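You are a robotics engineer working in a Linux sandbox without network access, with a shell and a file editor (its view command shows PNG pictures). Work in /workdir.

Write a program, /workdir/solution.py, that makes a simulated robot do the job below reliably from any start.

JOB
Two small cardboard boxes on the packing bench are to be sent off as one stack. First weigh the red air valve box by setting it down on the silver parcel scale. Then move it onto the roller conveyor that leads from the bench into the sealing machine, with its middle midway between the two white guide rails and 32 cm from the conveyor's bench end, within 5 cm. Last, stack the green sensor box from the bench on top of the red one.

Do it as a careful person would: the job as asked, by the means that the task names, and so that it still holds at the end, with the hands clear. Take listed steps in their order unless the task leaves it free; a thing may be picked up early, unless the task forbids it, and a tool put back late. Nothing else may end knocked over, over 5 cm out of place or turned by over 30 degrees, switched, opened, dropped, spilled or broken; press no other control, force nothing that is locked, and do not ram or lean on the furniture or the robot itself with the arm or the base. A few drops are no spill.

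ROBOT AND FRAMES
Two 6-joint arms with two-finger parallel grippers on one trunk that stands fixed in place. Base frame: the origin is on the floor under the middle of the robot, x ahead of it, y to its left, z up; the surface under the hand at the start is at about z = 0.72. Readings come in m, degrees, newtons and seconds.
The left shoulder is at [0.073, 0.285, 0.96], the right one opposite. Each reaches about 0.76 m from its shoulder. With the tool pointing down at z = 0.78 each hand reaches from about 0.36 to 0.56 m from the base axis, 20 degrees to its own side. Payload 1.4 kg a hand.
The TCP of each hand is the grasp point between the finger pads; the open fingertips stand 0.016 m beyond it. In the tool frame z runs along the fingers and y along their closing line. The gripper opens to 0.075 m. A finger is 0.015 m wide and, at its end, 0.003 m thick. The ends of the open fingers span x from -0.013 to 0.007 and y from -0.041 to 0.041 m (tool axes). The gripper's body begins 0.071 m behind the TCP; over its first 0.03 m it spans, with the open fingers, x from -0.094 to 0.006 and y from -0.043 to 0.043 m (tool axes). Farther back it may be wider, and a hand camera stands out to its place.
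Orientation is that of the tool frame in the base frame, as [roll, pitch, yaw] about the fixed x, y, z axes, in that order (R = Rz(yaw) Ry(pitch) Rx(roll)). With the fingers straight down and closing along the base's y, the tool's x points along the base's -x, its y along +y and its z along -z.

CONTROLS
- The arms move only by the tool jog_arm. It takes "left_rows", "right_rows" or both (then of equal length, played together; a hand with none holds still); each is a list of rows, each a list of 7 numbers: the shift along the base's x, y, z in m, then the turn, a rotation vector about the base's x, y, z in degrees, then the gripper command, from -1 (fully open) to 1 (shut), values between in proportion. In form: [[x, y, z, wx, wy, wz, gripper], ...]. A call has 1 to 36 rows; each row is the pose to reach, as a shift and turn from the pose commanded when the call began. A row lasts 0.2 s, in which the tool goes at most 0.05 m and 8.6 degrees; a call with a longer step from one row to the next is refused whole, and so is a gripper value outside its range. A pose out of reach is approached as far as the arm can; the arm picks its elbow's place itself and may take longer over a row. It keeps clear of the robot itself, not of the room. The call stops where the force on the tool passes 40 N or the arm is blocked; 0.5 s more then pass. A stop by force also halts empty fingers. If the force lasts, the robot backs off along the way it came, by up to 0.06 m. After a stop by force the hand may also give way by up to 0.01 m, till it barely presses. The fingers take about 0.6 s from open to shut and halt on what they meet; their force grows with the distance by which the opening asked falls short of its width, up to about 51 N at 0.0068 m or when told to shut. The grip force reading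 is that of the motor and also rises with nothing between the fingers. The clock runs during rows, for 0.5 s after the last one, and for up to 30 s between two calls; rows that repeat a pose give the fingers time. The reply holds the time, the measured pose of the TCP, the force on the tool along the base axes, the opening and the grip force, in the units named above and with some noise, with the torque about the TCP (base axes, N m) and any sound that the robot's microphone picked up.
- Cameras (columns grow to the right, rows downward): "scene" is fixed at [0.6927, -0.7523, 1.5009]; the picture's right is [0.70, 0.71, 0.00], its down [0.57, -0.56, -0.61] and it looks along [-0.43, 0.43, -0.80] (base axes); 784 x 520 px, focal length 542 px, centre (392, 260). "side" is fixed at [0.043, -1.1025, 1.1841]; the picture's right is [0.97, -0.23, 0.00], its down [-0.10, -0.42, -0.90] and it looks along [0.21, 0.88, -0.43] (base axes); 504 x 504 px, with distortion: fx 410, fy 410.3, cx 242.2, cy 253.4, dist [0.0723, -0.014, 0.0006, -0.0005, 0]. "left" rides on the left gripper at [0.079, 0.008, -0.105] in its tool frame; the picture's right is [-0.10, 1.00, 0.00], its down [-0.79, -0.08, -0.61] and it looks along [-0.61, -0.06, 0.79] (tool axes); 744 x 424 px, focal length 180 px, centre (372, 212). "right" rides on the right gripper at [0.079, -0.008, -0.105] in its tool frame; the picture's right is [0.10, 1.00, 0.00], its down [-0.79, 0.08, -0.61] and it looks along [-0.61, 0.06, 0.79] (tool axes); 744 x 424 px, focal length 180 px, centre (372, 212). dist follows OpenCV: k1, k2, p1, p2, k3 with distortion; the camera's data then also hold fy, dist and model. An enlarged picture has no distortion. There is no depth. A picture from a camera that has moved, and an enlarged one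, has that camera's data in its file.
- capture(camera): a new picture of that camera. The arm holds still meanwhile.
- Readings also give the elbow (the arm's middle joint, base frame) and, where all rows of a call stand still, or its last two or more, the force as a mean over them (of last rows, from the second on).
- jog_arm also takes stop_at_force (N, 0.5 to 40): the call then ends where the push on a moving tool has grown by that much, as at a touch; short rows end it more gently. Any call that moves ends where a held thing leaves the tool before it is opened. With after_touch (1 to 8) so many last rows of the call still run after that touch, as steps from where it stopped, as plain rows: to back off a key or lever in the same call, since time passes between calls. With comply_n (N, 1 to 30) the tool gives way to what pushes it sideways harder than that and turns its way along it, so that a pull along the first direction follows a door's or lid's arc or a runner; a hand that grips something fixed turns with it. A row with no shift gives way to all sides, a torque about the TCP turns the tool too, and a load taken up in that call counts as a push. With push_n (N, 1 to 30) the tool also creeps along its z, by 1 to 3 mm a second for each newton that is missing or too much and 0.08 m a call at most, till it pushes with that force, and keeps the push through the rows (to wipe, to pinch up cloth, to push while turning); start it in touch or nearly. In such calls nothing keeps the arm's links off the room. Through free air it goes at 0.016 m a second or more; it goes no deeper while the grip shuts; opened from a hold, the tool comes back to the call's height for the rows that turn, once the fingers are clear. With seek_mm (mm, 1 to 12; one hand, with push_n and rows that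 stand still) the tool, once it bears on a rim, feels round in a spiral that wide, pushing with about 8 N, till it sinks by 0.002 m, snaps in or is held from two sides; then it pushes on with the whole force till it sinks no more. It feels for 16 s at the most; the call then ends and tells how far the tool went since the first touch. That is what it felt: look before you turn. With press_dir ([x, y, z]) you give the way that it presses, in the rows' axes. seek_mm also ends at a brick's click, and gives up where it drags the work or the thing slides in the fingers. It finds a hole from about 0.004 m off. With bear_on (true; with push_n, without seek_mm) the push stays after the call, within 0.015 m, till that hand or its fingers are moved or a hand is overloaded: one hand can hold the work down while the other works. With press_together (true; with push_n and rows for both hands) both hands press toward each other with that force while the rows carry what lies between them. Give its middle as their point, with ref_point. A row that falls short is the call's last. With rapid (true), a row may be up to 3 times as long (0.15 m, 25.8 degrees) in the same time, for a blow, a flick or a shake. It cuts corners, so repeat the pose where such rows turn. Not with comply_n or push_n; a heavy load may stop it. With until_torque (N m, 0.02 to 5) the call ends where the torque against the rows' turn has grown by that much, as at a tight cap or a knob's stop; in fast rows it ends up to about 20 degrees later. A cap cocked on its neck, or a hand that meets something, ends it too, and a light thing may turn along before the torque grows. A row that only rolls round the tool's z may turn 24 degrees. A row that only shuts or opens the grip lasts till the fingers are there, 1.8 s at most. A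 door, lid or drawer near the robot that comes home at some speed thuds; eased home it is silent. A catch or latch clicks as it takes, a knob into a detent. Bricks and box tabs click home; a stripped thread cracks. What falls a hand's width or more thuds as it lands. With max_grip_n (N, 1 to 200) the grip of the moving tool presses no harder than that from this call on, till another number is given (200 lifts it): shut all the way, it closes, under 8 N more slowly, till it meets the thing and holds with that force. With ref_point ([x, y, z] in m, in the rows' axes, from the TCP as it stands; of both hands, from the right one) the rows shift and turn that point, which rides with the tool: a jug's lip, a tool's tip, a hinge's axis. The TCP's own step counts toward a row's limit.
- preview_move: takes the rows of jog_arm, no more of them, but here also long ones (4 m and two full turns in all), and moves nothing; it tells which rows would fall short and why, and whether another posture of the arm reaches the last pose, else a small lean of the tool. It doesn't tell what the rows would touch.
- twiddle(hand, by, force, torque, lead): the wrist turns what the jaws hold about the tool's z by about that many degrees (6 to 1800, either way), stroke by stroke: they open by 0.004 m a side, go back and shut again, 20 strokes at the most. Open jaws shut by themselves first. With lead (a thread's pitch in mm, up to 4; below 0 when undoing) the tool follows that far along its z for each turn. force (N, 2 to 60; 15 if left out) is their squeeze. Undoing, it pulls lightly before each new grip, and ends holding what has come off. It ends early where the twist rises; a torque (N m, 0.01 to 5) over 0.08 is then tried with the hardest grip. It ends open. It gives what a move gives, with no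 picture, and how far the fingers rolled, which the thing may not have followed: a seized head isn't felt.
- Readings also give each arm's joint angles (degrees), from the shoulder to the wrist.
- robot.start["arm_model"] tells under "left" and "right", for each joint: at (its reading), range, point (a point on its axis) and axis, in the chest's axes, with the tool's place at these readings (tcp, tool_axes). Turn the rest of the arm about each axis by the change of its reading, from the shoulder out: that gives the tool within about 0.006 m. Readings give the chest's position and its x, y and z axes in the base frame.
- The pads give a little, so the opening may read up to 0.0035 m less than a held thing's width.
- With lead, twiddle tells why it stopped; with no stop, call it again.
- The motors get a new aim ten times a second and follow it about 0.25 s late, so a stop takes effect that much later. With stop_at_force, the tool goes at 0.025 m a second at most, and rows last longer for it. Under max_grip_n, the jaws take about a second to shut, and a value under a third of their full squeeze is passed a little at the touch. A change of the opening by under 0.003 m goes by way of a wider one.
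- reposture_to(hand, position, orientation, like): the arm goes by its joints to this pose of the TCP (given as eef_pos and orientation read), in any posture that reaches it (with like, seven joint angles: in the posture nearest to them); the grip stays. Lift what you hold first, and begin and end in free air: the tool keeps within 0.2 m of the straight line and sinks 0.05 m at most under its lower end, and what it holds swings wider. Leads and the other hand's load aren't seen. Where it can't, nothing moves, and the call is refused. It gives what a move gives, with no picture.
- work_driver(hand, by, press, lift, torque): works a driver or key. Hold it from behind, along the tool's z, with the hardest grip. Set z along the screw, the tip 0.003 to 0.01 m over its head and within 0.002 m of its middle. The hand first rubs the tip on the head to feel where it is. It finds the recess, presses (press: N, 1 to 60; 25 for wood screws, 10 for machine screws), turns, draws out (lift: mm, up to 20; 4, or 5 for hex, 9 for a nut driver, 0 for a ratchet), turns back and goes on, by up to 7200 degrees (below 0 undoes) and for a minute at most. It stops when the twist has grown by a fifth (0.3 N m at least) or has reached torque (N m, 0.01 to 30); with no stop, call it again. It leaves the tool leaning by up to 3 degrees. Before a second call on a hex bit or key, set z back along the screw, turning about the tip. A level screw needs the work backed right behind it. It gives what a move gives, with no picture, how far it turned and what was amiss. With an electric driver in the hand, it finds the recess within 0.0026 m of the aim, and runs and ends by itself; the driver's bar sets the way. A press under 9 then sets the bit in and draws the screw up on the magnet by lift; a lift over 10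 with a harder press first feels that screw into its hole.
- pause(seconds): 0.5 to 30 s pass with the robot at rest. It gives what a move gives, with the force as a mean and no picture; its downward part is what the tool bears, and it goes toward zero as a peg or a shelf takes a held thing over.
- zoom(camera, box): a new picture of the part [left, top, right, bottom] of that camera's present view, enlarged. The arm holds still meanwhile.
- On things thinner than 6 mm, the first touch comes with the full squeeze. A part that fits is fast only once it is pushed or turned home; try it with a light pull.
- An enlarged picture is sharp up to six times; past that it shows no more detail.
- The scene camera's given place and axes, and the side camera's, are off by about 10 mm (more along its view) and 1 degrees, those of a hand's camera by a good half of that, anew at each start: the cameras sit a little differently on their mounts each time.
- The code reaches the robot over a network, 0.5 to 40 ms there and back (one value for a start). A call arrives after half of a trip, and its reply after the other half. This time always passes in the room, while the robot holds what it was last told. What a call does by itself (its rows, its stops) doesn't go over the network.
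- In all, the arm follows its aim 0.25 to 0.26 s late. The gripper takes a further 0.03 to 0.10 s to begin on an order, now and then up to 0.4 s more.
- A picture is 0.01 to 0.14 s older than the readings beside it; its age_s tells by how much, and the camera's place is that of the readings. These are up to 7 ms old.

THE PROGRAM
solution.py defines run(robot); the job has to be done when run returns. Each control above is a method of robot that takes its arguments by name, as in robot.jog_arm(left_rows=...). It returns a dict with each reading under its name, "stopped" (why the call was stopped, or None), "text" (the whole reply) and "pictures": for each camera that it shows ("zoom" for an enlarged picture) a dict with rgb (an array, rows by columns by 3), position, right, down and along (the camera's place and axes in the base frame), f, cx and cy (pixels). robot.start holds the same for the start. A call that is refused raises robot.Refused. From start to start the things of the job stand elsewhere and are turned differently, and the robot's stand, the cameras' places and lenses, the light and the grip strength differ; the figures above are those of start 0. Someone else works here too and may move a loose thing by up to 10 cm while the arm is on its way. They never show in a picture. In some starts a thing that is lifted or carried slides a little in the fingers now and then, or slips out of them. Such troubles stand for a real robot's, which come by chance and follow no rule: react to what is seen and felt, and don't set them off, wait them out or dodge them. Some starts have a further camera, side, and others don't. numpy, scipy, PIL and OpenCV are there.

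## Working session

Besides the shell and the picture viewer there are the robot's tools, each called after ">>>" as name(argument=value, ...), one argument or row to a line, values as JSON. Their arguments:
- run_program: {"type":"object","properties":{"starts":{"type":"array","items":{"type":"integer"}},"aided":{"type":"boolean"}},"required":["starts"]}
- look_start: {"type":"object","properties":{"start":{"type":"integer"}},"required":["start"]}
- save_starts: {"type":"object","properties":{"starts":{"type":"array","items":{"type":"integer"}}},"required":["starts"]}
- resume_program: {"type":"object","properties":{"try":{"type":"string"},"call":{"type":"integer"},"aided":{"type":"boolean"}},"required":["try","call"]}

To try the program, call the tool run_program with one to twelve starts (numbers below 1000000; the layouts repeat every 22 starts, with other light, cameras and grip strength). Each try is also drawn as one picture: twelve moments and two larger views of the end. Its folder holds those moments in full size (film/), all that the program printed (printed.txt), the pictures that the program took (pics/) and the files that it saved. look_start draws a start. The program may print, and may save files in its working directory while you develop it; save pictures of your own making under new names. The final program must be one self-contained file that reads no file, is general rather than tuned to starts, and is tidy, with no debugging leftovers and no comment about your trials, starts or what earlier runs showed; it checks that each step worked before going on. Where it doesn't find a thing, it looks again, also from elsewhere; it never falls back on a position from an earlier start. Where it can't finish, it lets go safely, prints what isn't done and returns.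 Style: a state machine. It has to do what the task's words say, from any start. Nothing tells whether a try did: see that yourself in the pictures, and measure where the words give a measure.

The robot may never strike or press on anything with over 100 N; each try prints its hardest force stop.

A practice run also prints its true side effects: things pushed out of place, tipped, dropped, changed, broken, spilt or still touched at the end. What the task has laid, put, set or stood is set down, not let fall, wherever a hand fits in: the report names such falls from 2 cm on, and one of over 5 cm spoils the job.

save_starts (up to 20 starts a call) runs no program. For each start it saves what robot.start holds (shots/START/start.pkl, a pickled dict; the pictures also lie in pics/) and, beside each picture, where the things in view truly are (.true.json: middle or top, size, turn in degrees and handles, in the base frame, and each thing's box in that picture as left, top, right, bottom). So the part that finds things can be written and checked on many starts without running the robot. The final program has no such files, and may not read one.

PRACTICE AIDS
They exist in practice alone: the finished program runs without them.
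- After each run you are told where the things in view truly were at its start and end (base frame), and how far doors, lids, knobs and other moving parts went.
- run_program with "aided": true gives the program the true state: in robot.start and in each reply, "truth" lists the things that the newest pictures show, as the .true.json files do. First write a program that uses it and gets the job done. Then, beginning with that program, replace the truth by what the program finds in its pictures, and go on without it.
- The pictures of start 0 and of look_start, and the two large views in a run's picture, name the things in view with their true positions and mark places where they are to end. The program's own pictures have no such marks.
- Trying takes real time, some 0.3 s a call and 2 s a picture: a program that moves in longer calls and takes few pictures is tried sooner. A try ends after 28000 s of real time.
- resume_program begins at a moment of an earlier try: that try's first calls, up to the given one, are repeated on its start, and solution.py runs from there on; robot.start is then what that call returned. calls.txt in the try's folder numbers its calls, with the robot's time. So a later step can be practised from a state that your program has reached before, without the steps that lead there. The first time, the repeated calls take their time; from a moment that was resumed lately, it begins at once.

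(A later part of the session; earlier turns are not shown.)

```bash
cd /workdir; cat src/k_job*
```

```text
# ------------------------------------------------------------------------------- state machine

WORK_AREA, WORK_RADIUS = np.array([0.35, -0.15, BENCH_Z]), 0.62
SURE, LIKELY = 0.7, 0.45        # qualities of a sighting
HOVER, CLOSE = 0.095, 0.045     # heights of the hand above a grasp
CARRY = 0.042                   # height of a held box above its place
AWKWARD = 3.0                   # the cost of a grasp above which sliding the box is thought of
MAX_STEPS = 150


def name_of(thing):
    return getattr(thing, "name", thing)


class Job:
    """Each state is a method that does one step, checks it, and returns the next state."""

    def __init__(self, robot):
        self.robot, self.world = robot, World()
        self.arms = [Arm(robot, "right", 0), Arm(robot, "left", 30)]
        self.box = self.destination = None
        self.hold = None        # the planned pose of the tool in the box's frame
        self.held = None        # while the box is in the hand, its pose in the tool's frame
        self.drag = None        # the planned way to slide the box
        self.lost = None        # a thing that has gone missing, and its last pose
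        self.last_stop = HOME   # where the hand was when a move last failed
        self.conveyor_checked = False
        self.second_looks = 0   # taken from beside the place for the box in the hand
        self.visits = Counter()

    def run(self):
        state = self.search
        for _ in range(MAX_STEPS):
            self.visits[state.__name__] += 1
            try:
                state = state()
            except (Blocked, self.robot.Refused) as trouble:
                print(f"{state.__name__}: {trouble}")
                state = self.recover
            if state is None:
                return
        self.give_up()

    # States

    def search(self):
        """Looks for whatever is missing, from more and more places."""
        world = self.world
        best = {thing: NOT_SEEN for thing, pose in world.poses.items() if pose is None}
        for camera, view in self.viewpoints():
            for thing in [thing for thing in best if world.poses[thing] is None]:
                bench = best["scale"].pose if "scale" in best else world.poses["scale"]
                best[thing] = best_of([best[thing], self.find(thing, camera, view, bench)])
                if best[thing].quality > (LIKELY if thing == "conveyor" else SURE):
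                    world.poses[thing] = world.settled(thing, best[thing].pose)
            if all(pose is not None for pose in world.poses.values()):
                break
        for thing, sighting in best.items():
            if sighting.quality < LIKELY:
                print(f"The {name_of(thing)} is nowhere to be seen.")
                return self.give_up
            world.poses[thing] = world.settled(thing, sighting.pose)
        if self.held is not None:
            return self.carry
        return self.choose if self.conveyor_checked else self.check_conveyor

    def look_again(self):
        """Looks for a thing that has just gone missing around its last place."""
        thing, last = self.lost
        view = self.survey(last.p)
        sighting = self.find_near(thing, view, last.p, 0.25)
        if sighting.quality < SURE:
            return self.search
        self.note(thing, sighting.pose, view)
        return self.choose if self.held is None else self.carry

    def check_conveyor(self):
        """Measures the conveyor with a hand camera, which sees both rails."""
        world, rough, best = self.world, self.world.poses["conveyor"], NOT_SEEN
        for along, length in ((-0.15, 0.2), (-0.05, 0.1), (-0.25, 0.28)):
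            spot = rough.apply(along * X)
            arm = self.use(min(self.arms, key=lambda arm: flat_distance(arm.linkage.base, spot)))
            away = flat_distance(arm.linkage.base, spot) - length
            self.travel(arm.stretched(heading(spot - arm.linkage.base), np.clip(away, 0.24, 0.4), 0.96))
            view = arm.look()
            sighting = refine_conveyor(view, rough)
            if sighting.quality > max(best.quality, 0.55):
                pose = arm.learn(sighting.pose, view)
                pose = pose.turned(turn(Z * np.clip(wrap(rough.yaw - pose.yaw), -4, 4)), arm.reading.p)
                best = Sighting(Pose.level(*pose.p[:2], ROLLER_Z, pose.yaw), sighting.quality)
            if best.quality > SURE:
                break
        if best is not NOT_SEEN:
            world.poses["conveyor"] = best.pose
            shift = (best.pose.p - rough.p) * [1, 1, 0]
            for thing in (RED, GREEN, "scale") if np.linalg.norm(shift) < 0.045 else ():
                world.poses[thing] = world.poses[thing].shifted(shift)
        elif self.visits["check_conveyor"] == 1:
            world.poses["conveyor"] = None
            return self.search
        self.conveyor_checked = True
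        return self.choose

    def choose(self):
        """Decides which box is to go where next."""
        world = self.world
        for box in (RED, GREEN):
            world.note_clear_place(box)
        if not world.weighed:
            self.box, self.destination = RED, "scale"
        elif world.red_on_goal() and world.green_on_red():
            return self.finish
        elif world.red_on_goal():
            self.box, self.destination = GREEN, RED
        elif flat_distance(world.poses[GREEN].p, world.goal) < 0.1:
            self.box, self.destination = GREEN, "bench"
        else:
            self.box, self.destination = RED, "conveyor"
        return self.approach

    def approach(self):
        """Brings a hand above the box, until the box is seen where the plan expects it."""
        world, box = self.world, self.box
        expected, obstacles = world.poses[box], world.obstacles(box)
        targets = world.targets(self.arms, box, self.destination)
        pick = plan_pick(self.arms, box, expected, targets, obstacles)
        if pick.cost > AWKWARD and self.visits["draw_nearer"] < 5:
            shifts, costs = world.shifts(self.arms, box, targets)
            self.drag = plan_drag(self.arms, box, expected, shifts, costs, obstacles)
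            if self.drag.cost < pick.cost:
                return self.after_look(self.survey(expected.p), self.draw_nearer)
        if not np.isfinite(pick.cost):
            return self.after_look(self.survey(expected.p), self.give_up)
        self.hold, arm = pick.hold, self.use(pick.arm)
        self.travel(arm.within_reach(raised(expected @ self.hold, HOVER)))
        return self.after_look(arm.look(), self.grasp)

    def draw_nearer(self):
        """Hooks a box that cannot be gripped where it lies, and slides it to a better place."""
        world, box, arm = self.world, self.box, self.use(self.drag.arm)
        hook, stroke = self.drag.hook, self.drag.shift / np.ceil(np.linalg.norm(self.drag.shift) / 0.04)
        arm.set_grip(1, max_grip_n=GRIP_FORCE)
        self.travel(arm.within_reach(hook.shifted(world.poses[box].p + 0.055 * Z)))
        for above in (0.04, 0.02):
            arm.follow([arm.within_reach(hook.shifted(world.poses[box].p + above * Z), 0.001)], 0.01, 0.004)
            if not self.is_in_place(box, arm.look()):
                break
        else:
            start = world.poses[box].p
            arm.lower(arm.within_reach(hook.shifted(start - 0.008 * Z), 0.001))
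            for _ in range(6):
                arm.follow([arm.pose.shifted(stroke)], 0.007, 0.03)
                world.poses[box] = world.poses[box].shifted(stroke * 0.8)
                follows = self.is_in_place(box, arm.look())
                if not follows or np.linalg.norm(start + self.drag.shift - world.poses[box].p) < 0.025:
                    break
        arm.follow([arm.within_reach(arm.pose.shifted(0.07 * Z))], 0.015)
        arm.set_grip(-1)
        return self.after_look(self.survey(world.poses[box].p), self.choose)

    def grasp(self):
        """Lowers the open fingers around the box, shuts them, and lifts it."""
        world, box, arm = self.world, self.box, self.arm
        for height, step in ((CLOSE, 0.015), (0.0, 0.006)):
            tool = raised(world.poses[box] @ self.hold, height)
            arm.follow([arm.within_reach(tool, 0.001)], step, 0.0025)
            if not self.is_in_place(box, arm.look()):
                self.withdraw()
                return self.after_look(arm.look(), self.choose)
        arm.set_grip(1, max_grip_n=GRIP_FORCE)
        if not self.is_gripping():
            raise Blocked(f"the fingers missed the {box.name}")
        self.held = arm.pose.inverse() @ world.poses[box]
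        self.held.p[1], self.second_looks = 0, 0
        self.withdraw()
        self.sight_held(arm.look())
        return self.carry if self.is_held_well() else self.regrip

    def regrip(self):
        """Puts a box that has slid in the fingers back down, for a new grip."""
        self.put_down()
        return self.after_look(self.arm.look(), self.choose)

    def carry(self):
        """Takes the box toward its place, and looks at that place from beside it."""
        world, arm = self.world, self.arm
        target, support = self.pick_target()
        if target is None:
            return self.regrip
        if support in ("scale", RED):
            self.travel(self.lookout(target))
            view = arm.look()
            self.sight_held(view)
            if not self.sight(support, view):
                return self.lose(support)
            if support is RED and not world.red_on_goal():
                self.destination = "bench"
        return self.set_down

    def set_down(self):
        """Lowers the box onto its place and lets go."""
        world, box, arm = self.world, self.box, self.arm
        for attempt in range(3):
            target, support = self.pick_target()
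            if target is None:
                return self.regrip
            above = arm.within_reach((target @ self.held.inverse()).shifted(CARRY * Z))
            if attempt and arm.pose.is_near(above, 0.02, 10):
                break
            self.travel(above)
            view = arm.look()
            self.sight_held(view)
            if not self.confirm(support, view) and self.second_looks < 2:
                self.second_looks += 1
                return self.carry
        tool = target @ self.held.inverse()
        arm.follow([arm.within_reach(tool.shifted(0.014 * Z), 0.001)], 0.012, 0.003)
        arm.lower(tool.shifted(-(0.005 if target.lean < 5 else 0.028) * Z))     # to tip, it has to touch
        if not arm.pose.is_near(tool, 0.018 if target.lean < 5 else 0.03, 8):
            raise Blocked(f"the {box.name} did not come down on its place")
        self.let_go()
        return self.check_placing

    def check_placing(self):
        """Sees where the box has come to rest; on the scale it is left time to be weighed."""
        world, box, arm = self.world, self.box, self.arm
        arm.wait(2.0 if self.destination == "scale" else 0.5)
        view = arm.look()
        if not self.sight(box, view):
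            return self.lose(box)
        if self.destination == "scale" and world.red_on_scale():
            print("The red box is weighed.")
            world.weighed = True
        if self.destination == "conveyor" and world.rests_on(RED, world.goal, 0.035):
            world.delivered = world.poses[RED].p - RED.half[2] * Z
        return self.choose

    def recover(self):
        """After a stopped move: finds out whether the box is still in the hand, and backs off."""
        if self.visits["recover"] > 12:
            return self.give_up
        self.arm.wait(1.0)
        if self.held is not None and not self.is_gripping():
            print(f"The {self.box.name} has left the hand.")
            self.world.poses[self.box], self.held = self.arm.pose @ self.held, None
            self.arm.set_grip(-1)
            return self.lose(self.box)
        if self.held is None:
            self.arm.set_grip(-1)
        is_stuck = self.arm.pose.is_near(self.last_stop, 0.01, 3)
        self.last_stop = self.arm.pose
        if is_stuck and self.held is None:
            self.arm.unwind()
        elif self.arm.pose.p[2] < BENCH_Z + HOVER:
            self.withdraw()
        if any(pose is None for pose in self.world.poses.values()):
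            return self.search
        return self.choose if self.held is None else self.carry

    def finish(self):
        """Makes sure that the stack stands as it should, and takes the hands away."""
        world, view = self.world, self.arm.look()
        for box in (GREEN, RED):
            if not self.sight(box, view) and self.visits["finish"] == 1:
                return self.lose(box)
        if not (world.red_on_goal() and world.green_on_red(0.02)):
            return self.choose
        self.park(self.arm)
        print("Done: the red box is weighed and lies on the conveyor, with the green box on top.")
        return None

    def give_up(self):
        """Sets down what the hand holds, takes the hand away and tells what is not done."""
        world, arm = self.world, self.arm
        try:
            if self.held is not None:
                self.put_down()
            arm.set_grip(-1)
            self.park(arm)
        except (Blocked, self.robot.Refused) as trouble:
            print(f"give_up: {trouble}")
        delivered = all(world.poses[thing] is not None for thing in (RED, "conveyor")) and world.red_on_goal()
        stacked = delivered and world.poses[GREEN] is not None and world.green_on_red()
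        steps = {"weighing the red box": world.weighed, "setting it on the conveyor": delivered,
                 "stacking the green box on it": stacked}
        print("Not done:", "; ".join(step for step, done in steps.items() if not done) or "the last check")
        return None

    def after_look(self, view, state):
        """That state, if a view shows the box where it is expected; else the state that sees to it."""
        expected = self.world.poses[self.box]
        if not self.sight(self.box, view):
            return self.lose(self.box)
        return state if self.world.poses[self.box].is_near(expected, 0.02, 12) else self.choose

    def lose(self, thing):
        self.lost, self.world.poses[thing] = (thing, self.world.poses[thing]), None
        return self.look_again

    # Looking

    def viewpoints(self):
        """Views from the fixed cameras, again with the arms out of their way, then from the hands."""
        fixed = [camera for camera in ("scene", "side") if camera in self.robot.start["pictures"]]
        for again in (False, True):
            for camera in fixed:
                yield camera, View(self.robot.capture(camera=camera)["pictures"][camera])
            yield self.arm.hand, self.hand_view()
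            if not again and self.held is None:
                for arm in self.arms:
                    self.park(arm)
        for arm in self.arms if self.held is None else [self.arm]:
            for direction in (0, -45, -85, 35) if arm.hand == "right" else (0, -40, 35):
                self.use(arm)
                self.travel(arm.stretched(direction if direction > -80 else -75, 0.3, 0.96))
                yield arm.hand, self.hand_view()

    def survey(self, place):
        """A hand's view of a place from above and from the shoulder's side."""
        if self.held is None:
            self.use(min(self.arms, key=lambda arm: flat_distance(arm.linkage.base, place)
                         + 0.08 * arm.is_parked))
        arm, away = self.arm, place - self.arm.linkage.base
        length = np.hypot(*away[:2]) - 0.06
        self.travel(arm.within_reach(arm.stretched(heading(away), max(length, 0.22), 0.89,
                                                   np.interp(length, (0.4, 0.6), (0, 35)))))
        return self.hand_view()

    def hand_view(self):
        view = self.arm.look()
        if self.held is not None:
            view.hide((self.arm.pose @ self.held).apply(self.box.corners))
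        return view

    def find(self, thing, camera, view, bench):
        """The best sighting of a thing anywhere in a view, checked enlarged if it is doubtful."""
        if thing == "conveyor":
            return NOT_SEEN if bench is None else find_conveyor(view, WORK_AREA - 0.1 * Y, 0.55, bench.p)
        sighting = self.find_near(thing, view, WORK_AREA, WORK_RADIUS)
        if 0.2 < sighting.quality <= SURE:
            middle = view.project(sighting.pose.p)
            half = (0.17 if thing == "scale" else 0.11) * view.f / view.depth(sighting.pose.p)
            box = np.clip([middle - half, middle + half], 0, view.size).astype(int).ravel().tolist()
            zoom = View(self.robot.zoom(camera=camera, box=box)["pictures"]["zoom"], like=view)
            sighting = self.find_near(thing, zoom, sighting.pose.p, 0.05)
        return sighting

    def find_near(self, thing, view, near, within):
        if thing == "scale":
            return find_scale(view, near, within)
        finder = BoxFinder(thing, view)
        floor = self.world.floor(thing, near) if within < 0.3 else BENCH_Z
        upright = finder.propped(finder.search(floor, near, within))
        if upright.quality > SURE:
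            return upright
        fallen = finder.search(floor, near, within, FALLEN)
        return fallen if fallen.quality > upright.quality + 0.15 else upright

    def sight(self, thing, view):
        """Finds a thing again in a hand's view, at or near its last place; tells whether it did."""
        world, last = self.world, self.world.poses[thing]
        if thing is RED and self.held is None and world.green_on_red(0.05):
            view.hide(world.poses[GREEN].apply(GREEN.corners))
        if thing == "scale":
            sighting = refine_scale(view, last)
        else:
            finder = BoxFinder(thing, view)
            sighting = finder.propped(finder.refine(last))
        if sighting.quality < SURE:
            other = self.find_near(thing, view, last.p, 0.16)
            if thing != "scale" and other.pose is not None:     # its plain end looks alike all round
                unturned = finder.refine(Pose(other.pose.p, last.R))
                other = unturned if unturned.quality > other.quality - 0.03 else other
            if other.quality > max(sighting.quality, LIKELY) and (
                    other.quality > 0.6 or other.pose.is_near(last, 0.04, 30)):
                sighting = other
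        if sighting.quality > LIKELY:
            self.note(thing, sighting.pose, view)
        return sighting.quality > LIKELY

    def is_in_place(self, box, view):
        expected = self.world.poses[box]
        return self.sight(box, view) and self.world.poses[box].is_near(expected, 0.02, 15)

    def note(self, thing, pose, view):
        """Keeps the pose in which a hand's view shows a thing at rest."""
        if thing == "scale":
            self.world.poses[thing] = self.world.settled(thing, self.arm.learn(pose, view))
        else:
            self.world.poses[thing] = self.arm.learn(pose, view, self.world.settled(thing, pose).p[2])

    def sight_held(self, view):
        """Finds the box between the fingers, and hides it from what else is sought in the view."""
        if not self.is_gripping():
            raise Blocked("the hand is empty")
        tool = self.arm.pose
        sighting = BoxFinder(self.box, view).in_hand(tool, tool @ self.held)
        if sighting.quality > 0.35:
            self.held = tool.inverse() @ sighting.pose
        view.hide((tool @ self.held).apply(self.box.corners))

    def confirm(self, support, view):
        """Refines the pose of a support from above it; tells whether it is still there."""
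        if support == "bench":
            return True
        poses, last = self.world.poses, self.world.poses[support]
        if support == "conveyor":
            sighting = refine_conveyor(view, last, roughly=False)
            shift = last.inverse().apply(sighting.pose.apply(GOAL)) - GOAL
            if sighting.quality > 0.3:      # a long shift along the conveyor may be the next roller's
                poses[support] = last.shifted(last.R @ (shift * [abs(shift[0]) < 0.02, 1, 0]))
            return True
        sighting = refine_scale(view, last) if support == "scale" else BoxFinder(RED, view).refine(last)
        shift = (sighting.pose.p - last.p) * [1, 1, 0]
        if sighting.quality < 0.35 or np.linalg.norm(shift) > 0.022:
            return False
        poses[support] = self.arm.learn(sighting.pose, view, last.p[2]) if support is RED else last.shifted(shift)
        return True

    def is_gripping(self):
        if self.held is None:
            return 0.035 < self.arm.opening < 0.068
        return abs(self.arm.opening - self.box.size[np.abs(self.held.R[1]).argmax()]) < 0.007

    def is_held_well(self):
        """Whether the pads still lie on the box's sides."""
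        pads = self.held.inverse().apply(0.004 * Z)
        return np.all(np.abs(pads) < self.box.half)

    # Moving

    def use(self, arm):
        """Makes an arm the working one, with the other out of its way."""
        for other in self.arms:
            if other is not arm:
                self.park(other)
        self.arm = arm
        return arm

    def park(self, arm):
        if not arm.is_parked:
            self.travel(arm.parking, arm)

    def load(self):
        """Points of the hand and of what it holds, in the tool's frame."""
        if self.held is None:
            return HAND if self.arm.grip < 0 else SHUT_HAND
        return np.vstack([HAND, self.held.apply(outline(self.box))])

    def travel(self, end, arm=None):
        """Swings the hand to a pose, over the known things; a box is carried low, in case it slips."""
        arm = arm or self.arm
        start, obstacles = arm.pose, self.world.obstacles(self.box if self.held else None)
        lowest, margin = (min, 0.025) if self.held else (max, 0.015)
        for lift in np.arange(0, 0.15, 0.01):
            height = lowest(start.p[2], end.p[2]) + lift
            first, last = (arm.within_reach(pose.shifted((height - pose.p[2]) * Z))
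                           for pose in (start, end))
            path = arm.sweep(first, last)
            sagging = Pose.stack([first, *path]).shifted(-margin * Z)
            if (clearance(sagging, self.load(), obstacles).min() > 0.015
                    and sagging.apply(self.load())[..., 2].min() > BENCH_Z):
                break
        arm.follow([first, *path, end], 0.03 if self.held else 0.04)

    def withdraw(self):
        """Lifts the hand clear of the box, or the box clear of what it lay on."""
        arm, tool = self.arm, self.arm.pose
        if self.held is None:
            path = [raised(tool, CLOSE), raised(tool, HOVER)]
        else:
            path = [tool.shifted(CARRY * Z)]
        arm.follow([arm.within_reach(pose, 0.001) for pose in path], 0.015)

    def put_down(self):
        """Lowers the box onto what is under it, level if the hand can hold it so, and lets go."""
        world, box, arm = self.world, self.box, self.arm
        pose = arm.pose @ self.held
        level = world.settled(box, pose) @ self.held.inverse()
        if np.isfinite(effort(arm, Pose.stack([level]), world.obstacles(box))[0]):
            arm.follow([Pose(arm.pose.p, level.R)], 0.015)
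            pose = arm.pose @ self.held
        drop = pose.apply(box.corners)[:, 2].min() - world.floor(box, pose.p)
        arm.lower(arm.pose.shifted(-(drop + 0.005) * Z))
        self.let_go()

    def let_go(self):
        self.world.poses[self.box] = self.world.settled(self.box, self.arm.pose @ self.held)
        self.held = None
        self.arm.set_grip(-1)
        self.withdraw()

    def pick_target(self):
        """The best place for the box as it is held now, and what that place is on."""
        world, box = self.world, self.box
        targets = world.targets(self.arms, box, self.destination).both_ways()
        costs = placing_costs(self.arm, Pose.stack([self.held.inverse()]), targets, world.obstacles(box))[:, 0]
        tools = targets.poses @ self.held.inverse()
        costs += self.arm.way_cost(tools) + np.minimum(np.linalg.norm(tools.p - self.arm.pose.p, axis=1), 0.1)
        if not np.isfinite(costs).any():
            return None, None
        target = targets.poses[costs.argmin()]
        return target, "bench" if world.floor(box, target.p) == BENCH_Z else self.destination

    def lookout(self, target):
        """A pose from which the place for the held box shows beside that box."""
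        arm, tool = self.arm, target @ self.held.inverse()
        aside = 0.15 if self.destination == "scale" else 0.11
        options = [arm.within_reach(tool.shifted(CARRY * Z + side * aside * target.R[:, 1]))
                   for side in (-1, 1)]
        return min(options, key=lambda pose: flat_distance(pose.p, arm.reading.p)
                   + flat_distance(pose.p, arm.linkage.base) / 2 + (
            clearance(Pose.stack([pose]), self.load(), self.world.obstacles(self.box))[0] < 0.02
            or arm.spare(pose) < 0))


def run(robot):
    Job(robot).run()
```

```bash
cd /workdir; cat src/j_world*
```

```text
# --------------------------------------------------------------------------- what is known so far

STOPOVER_COST = 2.0
GAP_AT_GOAL = ROLLERS[4] - ROLLER_PITCH / 2     # a box lies best across a gap between rollers


class World:
    """Where the things were last seen, and what follows from that."""

    def __init__(self):
        self.poses = dict.fromkeys((RED, GREEN, "scale", "conveyor"))
        self.clear_places = []      # places on the bench where a box has stood
        self.weighed = False
        self.delivered = None       # where the red box was found to lie right on the conveyor

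    @property
    def goal(self):
        return self.poses["conveyor"].apply(GOAL)

    def block(self, box):
        frame, half = box.resting(self.poses[box])
        return Block(Pose.level(*frame.p, frame.yaw), half[:2], frame.p[2] + half[2])

    def supports(self, box):
        """The things that a box can lie on."""
        blocks = [self.block(RED)] if box is not RED and self.poses[RED] is not None else []
        if self.poses["scale"] is not None:
            blocks.append(Block(self.poses["scale"], SCALE_HALF, SCALE_Z))
        return blocks

    def obstacles(self, box=None):
        """What the hand has to keep clear of while it deals with a box."""
        blocks = [CROSSBEAM] + self.supports(box)
        if box is not GREEN and self.poses[GREEN] is not None:
            blocks.append(self.block(GREEN))
        if self.poses["conveyor"] is not None:
            blocks += [Block(self.poses["conveyor"] @ Pose.level(-0.285, side * 0.205, 0, 0),
                             (0.27, 0.03), ROLLER_Z + RAIL_HIGH) for side in (-1, 1)]
        return blocks

    def is_over_bench(self, place):
        conveyor = self.poses["conveyor"]
        return conveyor is None or conveyor.inverse().apply(place)[0] > 0

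    def floor(self, box, place):
        """The height of what a box would rest on at a place."""
        below = [block.top for block in self.supports(box) if block.clearance(place * [1, 1, 0]) < 0]
        return max(below, default=BENCH_Z if self.is_over_bench(place) else ROLLER_Z)

    def settled(self, thing, pose):
        """A pose laid level, at the height that the thing has when it rests there."""
        R = levelling(pose) @ pose.R
        if isinstance(thing, Box):
            return Pose([*pose.p[:2], self.floor(thing, pose.p) + thing.height(R) / 2], R)
        return Pose([*pose.p[:2], SCALE_Z if thing == "scale" else ROLLER_Z], R)

    def note_clear_place(self, box):
        pose = self.poses[box]
        is_new = all(flat_distance(pose.p, place) > 0.06 for place in self.clear_places)
        if is_new and self.floor(box, pose.p) == BENCH_Z:
            self.clear_places.append(pose.p)

    def rests_on(self, box, centre, within):
        pose = self.poses[box]
        return (pose.lean < 8 and flat_distance(pose.p, centre) < within
                and abs(pose.p[2] - box.half[2] - centre[2]) < 0.013)

    def red_on_scale(self):
        return self.rests_on(RED, self.poses["scale"].apply(PAN), 0.035)

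    def red_on_goal(self):
        return any(self.rests_on(RED, place, 0.035) for place in (self.goal, self.delivered)
                   if place is not None)

    def green_on_red(self, within=0.016):
        return self.rests_on(GREEN, self.poses[RED].apply(RED.half[2] * Z), within)

    def on_scale(self):
        pan = self.poses["scale"].apply(PAN) + RED.half[2] * Z
        shifts = [np.zeros(3)] + [0.015 * turn(Z * angle) @ X for angle in range(0, 360, 60)]
        return Options.of((Pose.level(*(pan + shift), yaw), 40 * np.linalg.norm(shift))
                          for shift in shifts for yaw in range(0, 180, 15))

    def on_conveyor(self):
        conveyor = self.poses["conveyor"]
        middle = Pose.level(*conveyor.p[:2], ROLLER_Z + RED.half[2], conveyor.yaw)
        return Options.of((middle @ Pose.level(GAP_AT_GOAL, y, 0, yaw), 45 * abs(y) + abs(yaw) / 50)
                          for y in np.linspace(-0.025, 0.025, 11) for yaw in range(-30, 31, 10))

    def on_red(self):
        red = self.poses[RED]
        middle = Pose.level(*(red.p + (RED.half[2] + GREEN.half[2]) * Z), red.yaw)
        return Options.of((middle @ Pose.level(0, y, 0, yaw), 200 * abs(y) + abs(yaw) / 12)
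                          for y in (-0.005, 0, 0.005) for yaw in range(-30, 31, 10))

    def is_free(self, box, places, room=0.012):
        """At which of these poses a box is on the bench with room around it."""
        inside = self.poses["conveyor"].inverse().apply(places.apply(box.corners))[..., 0].min(axis=-1)
        return (inside > room - 0.002) & (clearance(places, outline(box), self.obstacles(box)) > room)

    def on_bench(self, box, rest):
        """Free places on the bench for a box that is turned like that, and then about the vertical."""
        steps = [step for step in itertools.product(np.linspace(-0.05, 0.05, 5), repeat=2)
                 if np.abs(step).sum() < 0.06]
        z = BENCH_Z + box.height(rest) / 2
        turns = turn(np.outer(range(0, 180 if rest is UPRIGHT else 360, 15), Z)) @ rest
        spots = Options.of((Pose([*(place[:2] + step), z], R), 4 * np.abs(step).sum())
                           for place in self.clear_places for step in steps for R in turns)
        free = self.is_free(box, spots.poses, 0.012 if rest is UPRIGHT else 0.035)
        return Options(spots.poses[free], spots.costs[free])

    def tipping(self, arms, box, rest):
        """Poses just over the bench from which a fallen box tips toward upright when it is let go."""
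        if abs(rest[2, 0]) > 0.5:
            slant = turn(Y * 30)
        else:
            slant = turn(X * (40 if rest[2, 2] > -0.5 else 118))
        spots = self.on_bench(box, slant)
        far = np.maximum(shoulder_distance(arms, spots.poses.p) - 0.5, 0)
        return Options(spots.poses.shifted(0.008 * Z), spots.costs + STOPOVER_COST + 15 * far)

    def shifts(self, arms, box, targets):
        """The free ways to slide a box, and what it costs to go on from where they end."""
        pose, obstacles = self.poses[box], self.obstacles(box)
        directions = box.resting(pose)[0].yaw + np.add.outer((0, 90, 180, 270), (-20, 0, 20)).ravel()
        shifts = np.array([length * turn(Z * direction) @ X
                           for direction in directions for length in (0.03, 0.06, 0.1, 0.14)])
        poses = Pose.stack([pose] * len(shifts))
        room = [clearance(poses.shifted(share * shifts), outline(box), obstacles)
                for share in (0, 0.3, 0.6, 1)]
        free = np.min(room, axis=0) > np.minimum(room[0], 0.012) - 0.002
        places = poses.shifted(shifts)
        if self.is_over_bench(pose.p):
            free &= self.is_free(box, places)
        costs = STOPOVER_COST + np.minimum(onward_costs(arms, box, pose.R, places, targets, obstacles), 8)
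        costs += 5 * (shoulder_distance(arms, places.p) - shoulder_distance(arms, pose.p))
        return shifts[free], costs[free] + 4 * np.linalg.norm(shifts[free], axis=1)

    def with_stopovers(self, arms, box, rest, targets):
        """The targets, and places on the bench from which a new grip leads on to them."""
        spots = self.on_bench(box, rest)
        onward = onward_costs(arms, box, rest, spots.poses, targets, self.obstacles(box))
        spots.costs += STOPOVER_COST * (1 if rest is UPRIGHT else 2) + np.minimum(onward, 20)
        return targets + spots

    def targets(self, arms, box, destination):
        """Places for a box at its destination or on the way there."""
        if destination == "bench":
            targets = self.on_bench(box, UPRIGHT)
        else:
            targets = {"scale": self.on_scale, "conveyor": self.on_conveyor, RED: self.on_red}[destination]()
        if destination == "scale":
            onward = onward_costs(arms, box, UPRIGHT, targets.poses, self.on_conveyor(), self.obstacles(box))
            targets.costs += np.minimum(onward, onward.min(initial=1) + STOPOVER_COST) / 2
        targets, rest = self.with_stopovers(arms, box, UPRIGHT, targets), self.settled(box, self.poses[box]).R
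        if rest[2, 2] < 0.5:
            targets = self.with_stopovers(arms, box, rest, targets + self.tipping(arms, box, rest))
        return targets
```

```bash
cd /workdir; cat src/a_geometry.py src/b_view.py src/c_box.py
```

```text
"""Weigh the red box, set it on the conveyor and stack the green box on it.

The program is a state machine (class Job).  Fixed cameras give a first idea of where things
are; every grasp and every placing is then aimed with the camera of the hand that does it.
Lengths are in metres and angles in degrees, in the base frame unless said otherwise.
"""
import itertools
from collections import Counter
from dataclasses import dataclass

import cv2
import numpy as np
from scipy import ndimage
from scipy.spatial.transform import Rotation

X, Y, Z = np.eye(3)
BENCH_Z = 0.722


# ------------------------------------------------------------------------------------ geometry

def unit(v):
    return np.asarray(v, float) / np.linalg.norm(v)


def turn(rotvec):
    """Rotation matrices of rotation vectors in degrees."""
    matrices = Rotation.from_rotvec(np.reshape(rotvec, (-1, 3)), degrees=True).as_matrix()
    return matrices.reshape(np.shape(rotvec) + (3,))


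def rotated(R, v):
    return (R @ v[..., None])[..., 0]


def rotvec(R):
    return Rotation.from_matrix(R).as_rotvec(degrees=True)


def angle_between(a, b):
    return np.degrees(np.arccos(np.clip(unit(a) @ unit(b), -1, 1)))


def shortest_turn(a, b):
    """The smallest rotation that takes direction a to direction b."""
    axis = np.cross(a, b)
    if np.linalg.norm(axis) < 1e-9:
        return np.eye(3)
    return turn(unit(axis) * angle_between(a, b))


def heading(v):
    v = np.asarray(v)
    return np.degrees(np.arctan2(v[..., 1], v[..., 0]))


def wrap(angle, period=360.0):
    return (angle + period / 2) % period - period / 2


def flat_distance(a, b):
    return float(np.hypot(a[0] - b[0], a[1] - b[1]))


class Pose:
    """A place p and a rotation R, or arrays of them."""

    def __init__(self, p, R):
        self.p, self.R = np.array(p, float), np.array(R, float)

    @staticmethod
    def level(x, y, z, yaw):
        return Pose([x, y, z], turn(Z * yaw))

    @staticmethod
    def stack(poses):
        return Pose([pose.p for pose in poses], [pose.R for pose in poses])

    def __getitem__(self, index):
        return Pose(self.p[index], self.R[index])

    def __matmul__(self, other):
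        return Pose(self.p + rotated(self.R, other.p), self.R @ other.R)

    def inverse(self):
        return Pose(-self.R.T @ self.p, self.R.T)

    def apply(self, points):
        spread = self.p[..., None, :] if self.p.ndim > 1 else self.p
        return np.asarray(points) @ np.swapaxes(self.R, -1, -2) + spread

    def shifted(self, step):
        return Pose(self.p + step, self.R)

    def turned(self, R, about):
        return Pose(about + R @ (self.p - about), R @ self.R)

    @property
    def yaw(self):
        return heading(self.R[..., 0])

    @property
    def lean(self):
        return angle_between(self.R[:, 2], Z)

    def is_near(self, other, length, angle):
        return (np.linalg.norm(self.p - other.p) < length
                and np.linalg.norm(rotvec(self.R @ other.R.T)) < angle)


HOME = Pose.level(0, 0, 0, 0)
HALF_TURN = Pose.level(0, 0, 0, 180)


def levelling(pose):
    """The smallest rotation that stands one of a pose's axes upright."""
    return shortest_turn(max(np.vstack([pose.R.T, -pose.R.T]), key=lambda axis: axis[2]), Z)


def rectangle(centre, half_a, half_b):
    centre, a, b = (np.asarray(v, float) for v in (centre, half_a, half_b))
    return np.array([centre - a - b, centre + a - b, centre + a + b, centre - a + b])


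# ------------------------------------------------------------------------------------ pictures

class View:
    """A picture without distortion or colour cast, and the pinhole camera that took it."""

    def __init__(self, picture, like=None):
        rgb = np.asarray(picture["rgb"], np.float32)
        self.f, self.centre = picture["f"], np.array([picture["cx"], picture["cy"]]) - 0.5
        if picture.get("dist") is not None:
            ideal = np.array([[self.f, 0, self.centre[0]], [0, self.f, self.centre[1]], [0, 0, 1]])
            real = ideal.copy()
            real[1, 1] = picture.get("fy", self.f)
            rgb = cv2.undistort(rgb, real, np.asarray(picture["dist"], float), None, ideal)
        few = rgb[::4, ::4].reshape(-1, 3)
        neutral = few[(np.ptp(few, axis=1) < 0.25 * few.max(axis=1)) & (few.max(axis=1) < 245)]
        self.cast = like.cast if like else neutral.mean(axis=0) if len(neutral) > 100 else np.ones(3)
        self.rgb = rgb * (self.cast.mean() / self.cast).astype(np.float32)
        self.grey = self.rgb.mean(axis=2)
        self.size = np.array(rgb.shape[1::-1])
        self.hidden = np.zeros(self.grey.shape, bool)
        self.doubt = 0.003, 0.7     # how far heights and tilts may seem off in this view
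        axes = np.array([picture["right"], picture["down"], picture["along"]], float).T
        self.camera = Pose(picture["position"], Rotation.from_matrix(axes).as_matrix())

    def depth(self, points):
        return (np.asarray(points) - self.camera.p) @ self.camera.R[:, 2]

    def project(self, points):
        local = (np.asarray(points) - self.camera.p) @ self.camera.R
        return self.centre + self.f * local[..., :2] / np.maximum(local[..., 2:], 1e-3)

    def rays(self, pixels):
        flat = (np.asarray(pixels, float) - self.centre) / self.f
        return np.concatenate([flat, np.ones_like(flat[..., :1])], axis=-1) @ self.camera.R.T

    def on_plane(self, pixel, z):
        """Where the ray of a pixel comes down to height z, or None."""
        ray = self.rays(pixel)
        if ray[2] > -0.05 or z >= self.camera.p[2]:
            return None
        return self.camera.p + ray * (z - self.camera.p[2]) / ray[2]

    def shows(self, points, margin=0):
        pixels = self.project(points)
        inside = np.all((pixels >= margin) & (pixels <= self.size - 1 - margin), axis=-1)
        return inside & (self.depth(points) > 0.02)

    @staticmethod
    def sample(image, pixels):
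        """Values of an image at a two-dimensional array of pixels."""
        pixels = np.clip(pixels, -1e4, 1e4).astype(np.float32)
        return cv2.remap(image, pixels, None, cv2.INTER_LINEAR, borderMode=cv2.BORDER_REPLICATE)

    def plan(self, frame, radius, cell):
        """The picture laid onto a square in a frame's xy plane, and the cells that are seen."""
        ticks = np.arange(-round(radius / cell), round(radius / cell) + 1) * cell
        x, y = np.meshgrid(ticks, ticks)
        points = frame.apply(np.stack([x, y, 0 * x], axis=-1))
        pixels = self.project(points)
        seen = self.shows(points, 2) & (self.sample(self.hidden.astype(np.float32), pixels) < 0.5)
        blur = np.clip(0.4 * cell * self.f / np.linalg.norm(frame.p - self.camera.p), 0.3, 5)
        return self.sample(cv2.GaussianBlur(self.rgb, (0, 0), blur), pixels), seen

    def sees(self, points, margin):
        """Which points lie in the picture and are not hidden."""
        u, v = np.clip(np.rint(self.project(points)), 0, self.size - 1).astype(int).T
        return self.shows(points, margin) & ~self.hidden[v, u]

    def hide(self, points):
        """Marks the pixels behind a convex body as hidden."""
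        pixels = np.clip(self.project(points), -5e3, 5e3).astype(np.int32)
        mask = cv2.fillConvexPoly(np.zeros(self.grey.shape, np.uint8), cv2.convexHull(pixels), 1)
        self.hidden = self.hidden | (cv2.dilate(mask, np.ones((7, 7), np.uint8)) > 0)


def find_edges(image, pixels, outward, reach, kind="drop", width=2):
    """Along each outward direction, the offset and strength of the best drop, step or valley."""
    offsets = np.arange(-(reach + width), reach + width + 0.25, 0.5)
    along = outward[:, ::-1] * [1, -1]
    line = pixels[:, None] + offsets[None, :, None] * outward[:, None]
    profile = sum(View.sample(image, line + side * along[:, None]) for side in (-1, 0, 1)) / 3
    taps = np.arange(-2 * width, 2 * width + 1) / 2
    bell = np.exp(-2 * (taps / width) ** 2)
    kernel = bell.mean() - bell if kind == "valley" else -taps * bell
    drop = ndimage.correlate1d(profile, 2 * kernel / np.abs(kernel).sum(), axis=1, mode="nearest")
    drop = np.abs(drop) if kind == "step" else drop
    liking = np.where(np.abs(offsets) <= reach, 1 - 0.4 * (offsets / reach) ** 2, 0)
    best = np.clip(np.argmax(drop * liking, axis=1), 1, len(offsets) - 2)
    before, peak, after = (drop[np.arange(len(best)), best + k] for k in (-1, 0, 1))
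    fine = np.clip((after - before) / np.maximum(2 * (2 * peak - before - after), 1e-6), -1, 1)
    return offsets[best] + fine / 2, peak


NO_EDGES = np.zeros((0, 3)), np.zeros((0, 2)), np.zeros(0), np.zeros(0)


def fit_edges(view, pose, measure, reaches, prior):
    """Move a pose until its model's edges lie on the picture's.

    measure(pose, reach) yields model points, outward directions in the picture, the offsets at
    which the edges were seen and weights.  prior(pose) gives residuals in standard deviations.
    Returns the pose and the share of the edge points that agree with it.
    """
    def nudged(pose, step):
        return Pose(pose.p + step[:3] / 1000, turn(step[3:]) @ pose.R)

    agreement = 0.0
    for reach in reaches:
        points, outward, offsets, weights = map(np.concatenate, zip(*measure(pose, reach), NO_EDGES))
        if np.count_nonzero(weights) < 10:
            return pose, 0.0
        seen = np.sum(view.project(pose.apply(points)) * outward, axis=1) + offsets

        def errors(pose):
            edge = np.sum(view.project(pose.apply(points)) * outward, axis=1) - seen
            return np.concatenate([edge, prior(pose)])

        for spread in (reach / 2, reach / 4, max(reach / 8, 0.5)):
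            error = errors(pose)
            slope = np.array([errors(nudged(pose, d)) - error for d in np.eye(6) * 0.05]).T / 0.05
            weight = np.ones(len(error))
            weight[:len(seen)] = weights / (1 + (error[:len(seen)] / spread) ** 2) / (2 * spread) ** 2
            normal = slope.T @ (slope * weight[:, None]) + 1e-4 * np.eye(6)
            pose = nudged(pose, -np.linalg.solve(normal, slope.T @ (weight * error)))
        agreement = np.mean((np.abs(errors(pose)[:len(seen)]) < 1.5) & (weights > 0.1))
    return pose, float(agreement)


def outline_points(view, pose, corners, spacing):
    """Points along the outline of a convex model polygon, and their outward directions."""
    pixels = view.project(pose.apply(corners))
    points, outward = [], []
    for i in range(len(corners)):
        side = pixels[i] - pixels[i - 1]
        length = np.linalg.norm(side)
        if length < 1.5:
            continue
        normal = np.array([side[1], -side[0]]) / length
        normal *= np.sign(normal @ (pixels[i] - pixels.mean(axis=0))) or 1
        count = int(np.clip(length / spacing, 1, 40))
        for share in (np.arange(count) + 1) / (count + 1):
            points.append(corners[i - 1] + share * (corners[i] - corners[i - 1]))
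            outward.append(normal)
    return np.array(points).reshape(-1, 3), np.array(outward).reshape(-1, 2)


def edges_across(view, pose, points, normals, reach, kind, image=None, width=2):
    """Measures the edges at model points, given the normals that lie in the model's surface."""
    keep = view.sees(pose.apply(points), 4)
    points, normals = points[keep], normals[keep]
    if not keep.any():
        return NO_EDGES
    pixels = view.project(pose.apply(points))
    along = view.project(pose.apply(points + 0.002 * np.cross(normals, Z))) - pixels
    outward = along[:, ::-1] * [1, -1] / np.linalg.norm(along, axis=1, keepdims=True)
    beyond = view.project(pose.apply(points + 0.002 * normals)) - pixels
    outward *= np.sign(np.sum(outward * beyond, axis=1, keepdims=True))
    image = view.grey if image is None else image
    offsets, strength = find_edges(image, pixels, outward, reach, kind, width)
    return points, outward, offsets, np.clip((strength - 2) / 10, 0, 1)


def line_points(start, end, normal, count):
    return np.linspace(start, end, count), np.tile(np.asarray(normal, float), (count, 1))


def resting_prior(guess, height_doubt, tilt_doubt):
    """Holds a pose to the height and the tilt of a guess, and leaves the rest free."""
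    up = guess.R[2]
    return lambda pose: np.append(np.degrees((pose.R @ up)[:2]) / tilt_doubt,
                                  (pose.p[2] - guess.p[2]) / height_doubt)


@dataclass
class Sighting:
    pose: Pose
    quality: float      # 0 to 1: how well the model matches the picture


NOT_SEEN = Sighting(None, 0.0)


def best_of(sightings):
    return max(sightings, key=lambda sighting: sighting.quality, default=NOT_SEEN)


# --------------------------------------------------------------------------------------- boxes

WHITE, COLOUR = 1, 2
UPRIGHT, ON_END = np.eye(3), turn(Y * 90)
FALLEN = [turn(X * 90), turn(X * -90), turn(X * 180), ON_END, ON_END.T]


class Box:
    """A white box with a coloured bottom, coloured ends, and a band along its top and each side."""

    def __init__(self, name, size, channel, top_band):
        self.name, self.size, self.channel = name, np.array(size), channel
        a, b, c = self.half = self.size / 2
        self.corners = np.array(list(itertools.product((-a, a), (-b, b), (-c, c))))
        band, side = top_band * b, 0.3 * c
        self.patches = [
            (COLOUR, Z, rectangle([0, b - band, c], a * X, band * Y)),
            (WHITE, Z, rectangle([0, -band, c], a * X, (b - band) * Y)),
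            (COLOUR, -Z, rectangle([0, 0, -c], a * X, b * Y))]
        for s in (-1, 1):
            self.patches += [
                (COLOUR, s * X, rectangle([s * a, 0, 0], b * Y, c * Z)),
                (COLOUR, s * Y, rectangle([0, s * b, c - side], a * X, side * Z)),
                (WHITE, s * Y, rectangle([0, s * b, -side], a * X, (c - side) * Z))]

    def height(self, R):
        return float(np.abs(R[2]) @ self.size)

    def resting(self, pose):
        """The box's frame with z up and x along the longer level side, and its half sizes there."""
        up = np.argmax(np.abs(pose.R[2]))
        x, z = pose.R[:, 1 if up == 0 else 0], pose.R[:, up] * np.sign(pose.R[2, up])
        frame = Pose(pose.p, np.array([x, np.cross(z, x), z]).T)
        return frame, np.abs(frame.R.T @ pose.R) @ self.half

    def chroma(self, view):
        """How strongly each pixel has the box's colour, and how much it takes to be sure of that."""
        r, g, b = cv2.split(cv2.GaussianBlur(view.rgb, (0, 0), 0.6))
        if self.channel == "red":
            return np.maximum(r - g - np.abs(g - b), 0), np.minimum(0.17 * (r + g) + 4, 45)
        return np.maximum(np.minimum(g - r, 1.6 * (g - b)), 0), np.minimum(0.11 * (r + g) + 4, 19)

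    def facing(self, view, pose):
        eye = pose.inverse().apply(view.camera.p)
        return [patch for patch in self.patches if patch[1] @ (eye - patch[2][0]) > 0]

    def draw(self, view, pose, shape, corner=(0, 0), scale=1.0):
        """The labels WHITE and COLOUR in a window of the picture."""
        labels = np.zeros(shape, np.uint8)
        for label, _, corners in sorted(self.facing(view, pose), key=lambda patch: patch[0]):
            pixels = (view.project(pose.apply(corners)) - corner + 0.5) * scale - 0.5
            cv2.fillConvexPoly(labels, (np.clip(pixels, -2e4, 2e4) * 16).astype(np.int32), label,
                               shift=4)
        return labels


class BoxFinder:
    """Finds the pose of one box in one view."""

    def __init__(self, box, view):
        self.box, self.view = box, view
        self.hidden = view.hidden
        self.chroma, sure = box.chroma(view)
        self.mask, self.tinted = (      # white lettering pales a band or cuts holes in it
            ndimage.binary_fill_holes(ndimage.binary_closing(self.chroma > least, np.ones((3, 3))))
            & ~self.hidden for least in (sure, 0.3 * sure))

    def overlap(self, pose):
        pixels = self.view.project(pose.apply(self.box.corners))
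        pad = 0.15 * np.ptp(pixels, axis=0).max()
        low = np.clip(pixels.min(axis=0) - pad, 0, self.view.size).astype(int)
        high = np.clip(pixels.max(axis=0) + pad, 0, self.view.size).astype(int)
        if min(high - low) < 4:
            return 0.0
        step = max(1, int(max(high - low) / 120))
        window = np.s_[low[1]:high[1]:step, low[0]:high[0]:step]
        seen = self.mask[window]
        drawn = self.box.draw(self.view, pose, seen.shape, low - (step - 1) / 2, 1 / step) == COLOUR
        drawn &= ~self.hidden[window]
        common = np.count_nonzero(drawn & self.tinted[window])
        return min(common, 3 * np.count_nonzero(drawn & seen)) / max(np.count_nonzero(drawn | seen), 1)

    def measure(self, pose, reach):
        view = self.view
        labels = self.box.draw(view, pose, self.mask.shape)
        for label, _, corners in self.box.facing(view, pose):
            points, outward = outline_points(view, pose, corners, 4)
            keep = view.shows(pose.apply(points), 4)
            points, outward = points[keep], outward[keep]
            pixels = view.project(pose.apply(points))
            u, v = np.rint(pixels + 2 * outward).astype(int).T
            keep = (labels[v, u] < label) & ~self.hidden[v, u]
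            if not keep.any():
                continue
            points, outward, pixels = points[keep], outward[keep], pixels[keep]
            if label == COLOUR:
                offsets, drop = find_edges(self.chroma, pixels, outward, reach)
                weights = np.clip((drop - 3) / 12, 0, 1)
            else:
                offsets, drop = find_edges(view.grey, pixels, outward, min(reach, 4), "step")
                weights = np.clip((drop - 2) / 12, 0, 1) * (0.5 if reach <= 4 else 0.11)
            yield points, outward, offsets, weights

    def refine(self, pose, prior=None):
        prior = prior or resting_prior(pose, *self.view.doubt)
        extent = np.ptp(self.view.project(pose.apply(self.box.corners)), axis=0).max()
        reaches = [max(share * extent, 3) for share in (0.12, 0.08, 0.05, 0.03, 0.02)] + [3]
        pose, agreement = fit_edges(self.view, pose, self.measure, reaches, prior)
        return Sighting(pose, self.overlap(pose) * agreement)

    def propped(self, sighting):
        """The sighting with its tilt set free, if that fits better: the box may lean on something."""
        free = sighting
        for _ in range(2 if 0.2 < sighting.quality < 0.93 else 0):
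            free = self.refine(free.pose, resting_prior(free.pose, 0.02, 12))
        return free if free.quality > sighting.quality + 0.04 else sighting

    def blobs(self, z, near, within):
        """Pixel centres of the groups of coloured spots that may belong to the box."""
        count, _, stats, centres = cv2.connectedComponentsWithStats(self.mask.astype(np.uint8))
        spots = []
        for i in range(1, count):
            place = self.view.on_plane(centres[i], z)
            if place is not None and flat_distance(place, near) < within:
                area = stats[i, cv2.CC_STAT_AREA] * (self.view.depth(place) / self.view.f) ** 2
                if 1e-4 < area < 0.08:
                    spots.append((stats[i, cv2.CC_STAT_AREA], centres[i], place))
        groups = []
        for area, centre, place in sorted(spots, key=lambda spot: -spot[0]):
            for group in groups:
                if flat_distance(place, group[0][2]) < 0.7 * self.box.size[0]:
                    group.append((area, centre, place))
                    break
            else:
                groups.append([(area, centre, place)])
        return [np.average([s[1] for s in g], 0, [s[0] for s in g]) for g in groups[:5]]

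    def guesses(self, pixel, floor, rest):
        """The best poses, by overlap, of a box that rests on a floor and shows at a pixel."""
        view, z = self.view, floor + self.box.height(rest) / 2
        first = view.on_plane(pixel, z)
        scale = min(1.0, 36 * view.depth(first) / (view.f * self.box.size[0]))
        corner = pixel - 56 / scale
        shrink = np.array([[scale, 0, 0], [0, scale, 0]])
        shrink[:, 2] = (0.5 - corner) * scale - 0.5
        seen, visible = (cv2.warpAffine(cv2.blur(image.astype(np.float32), (int(1 / scale),) * 2),
                                        shrink, (112, 112)) for image in (self.mask, ~self.hidden))
        ranked = []
        for yaw in range(0, 360, 10):
            pose, score = Pose(first, turn(Z * yaw) @ rest), 0.0
            for slack in (20, 8):
                drawn = self.box.draw(view, pose, seen.shape, corner, scale) == COLOUR
                drawn = drawn[slack:-slack, slack:-slack].astype(np.float32)
                common = cv2.matchTemplate(seen, drawn, cv2.TM_CCORR)
                either = cv2.matchTemplate(visible, drawn, cv2.TM_CCORR) + seen.sum() - common
                _, score, _, shift = cv2.minMaxLoc(common / np.maximum(either, 1))
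                place = view.on_plane(view.project(pose.p) + (np.array(shift) - slack) / scale, z)
                pose = pose if place is None else Pose(place, pose.R)
            ranked.append((score, pose))
        peaks = [r for i, r in enumerate(ranked)
                 if r[0] >= max(ranked[i - 1][0], ranked[(i + 1) % len(ranked)][0], 0.15)]
        return [pose for _, pose in sorted(peaks, key=lambda r: -r[0])[:4]]

    def search(self, floor, near, within, rests=(UPRIGHT,)):
        """The best sighting of the box at rest near a place."""
        return best_of(self.refine(guess)
                       for pixel in self.blobs(floor + self.box.half[2], near, within) for rest in rests
                       if self.view.on_plane(pixel, floor + self.box.height(rest) / 2) is not None
                       for guess in self.guesses(pixel, floor, rest))

    def in_hand(self, tool, expected):
        """The best sighting of the box between the pads, where it may have slid or swung."""
        def between_pads(pose):
            held = tool.inverse() @ pose
            return np.array([held.p[1] / 0.002, *np.degrees(held.R @ across)[[0, 2]] / 1.5,
                             *(pose.p - expected.p) / 0.02])

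        across = np.rint(expected.R.T @ tool.R[:, 1])
        sighting = self.refine(expected, between_pads)
        if sighting.quality > 0.7:
            return sighting
        slid = [expected.turned(turn(tool.R[:, 1] * angle), tool.p).shifted(tool.R @ [x, 0, z])
                for angle in range(-45, 46, 15) for x in np.arange(-0.03, 0.031, 0.01)
                for z in np.arange(-0.01, 0.031, 0.01)]
        likely = sorted(slid, key=self.overlap)[-6:]
        return best_of([sighting] + [self.refine(pose, between_pads) for pose in likely])


RED = Box("red box", (0.13, 0.06, 0.05), "red", 0.41)
GREEN = Box("green box", (0.09, 0.055, 0.04), "green", 0.43)
```

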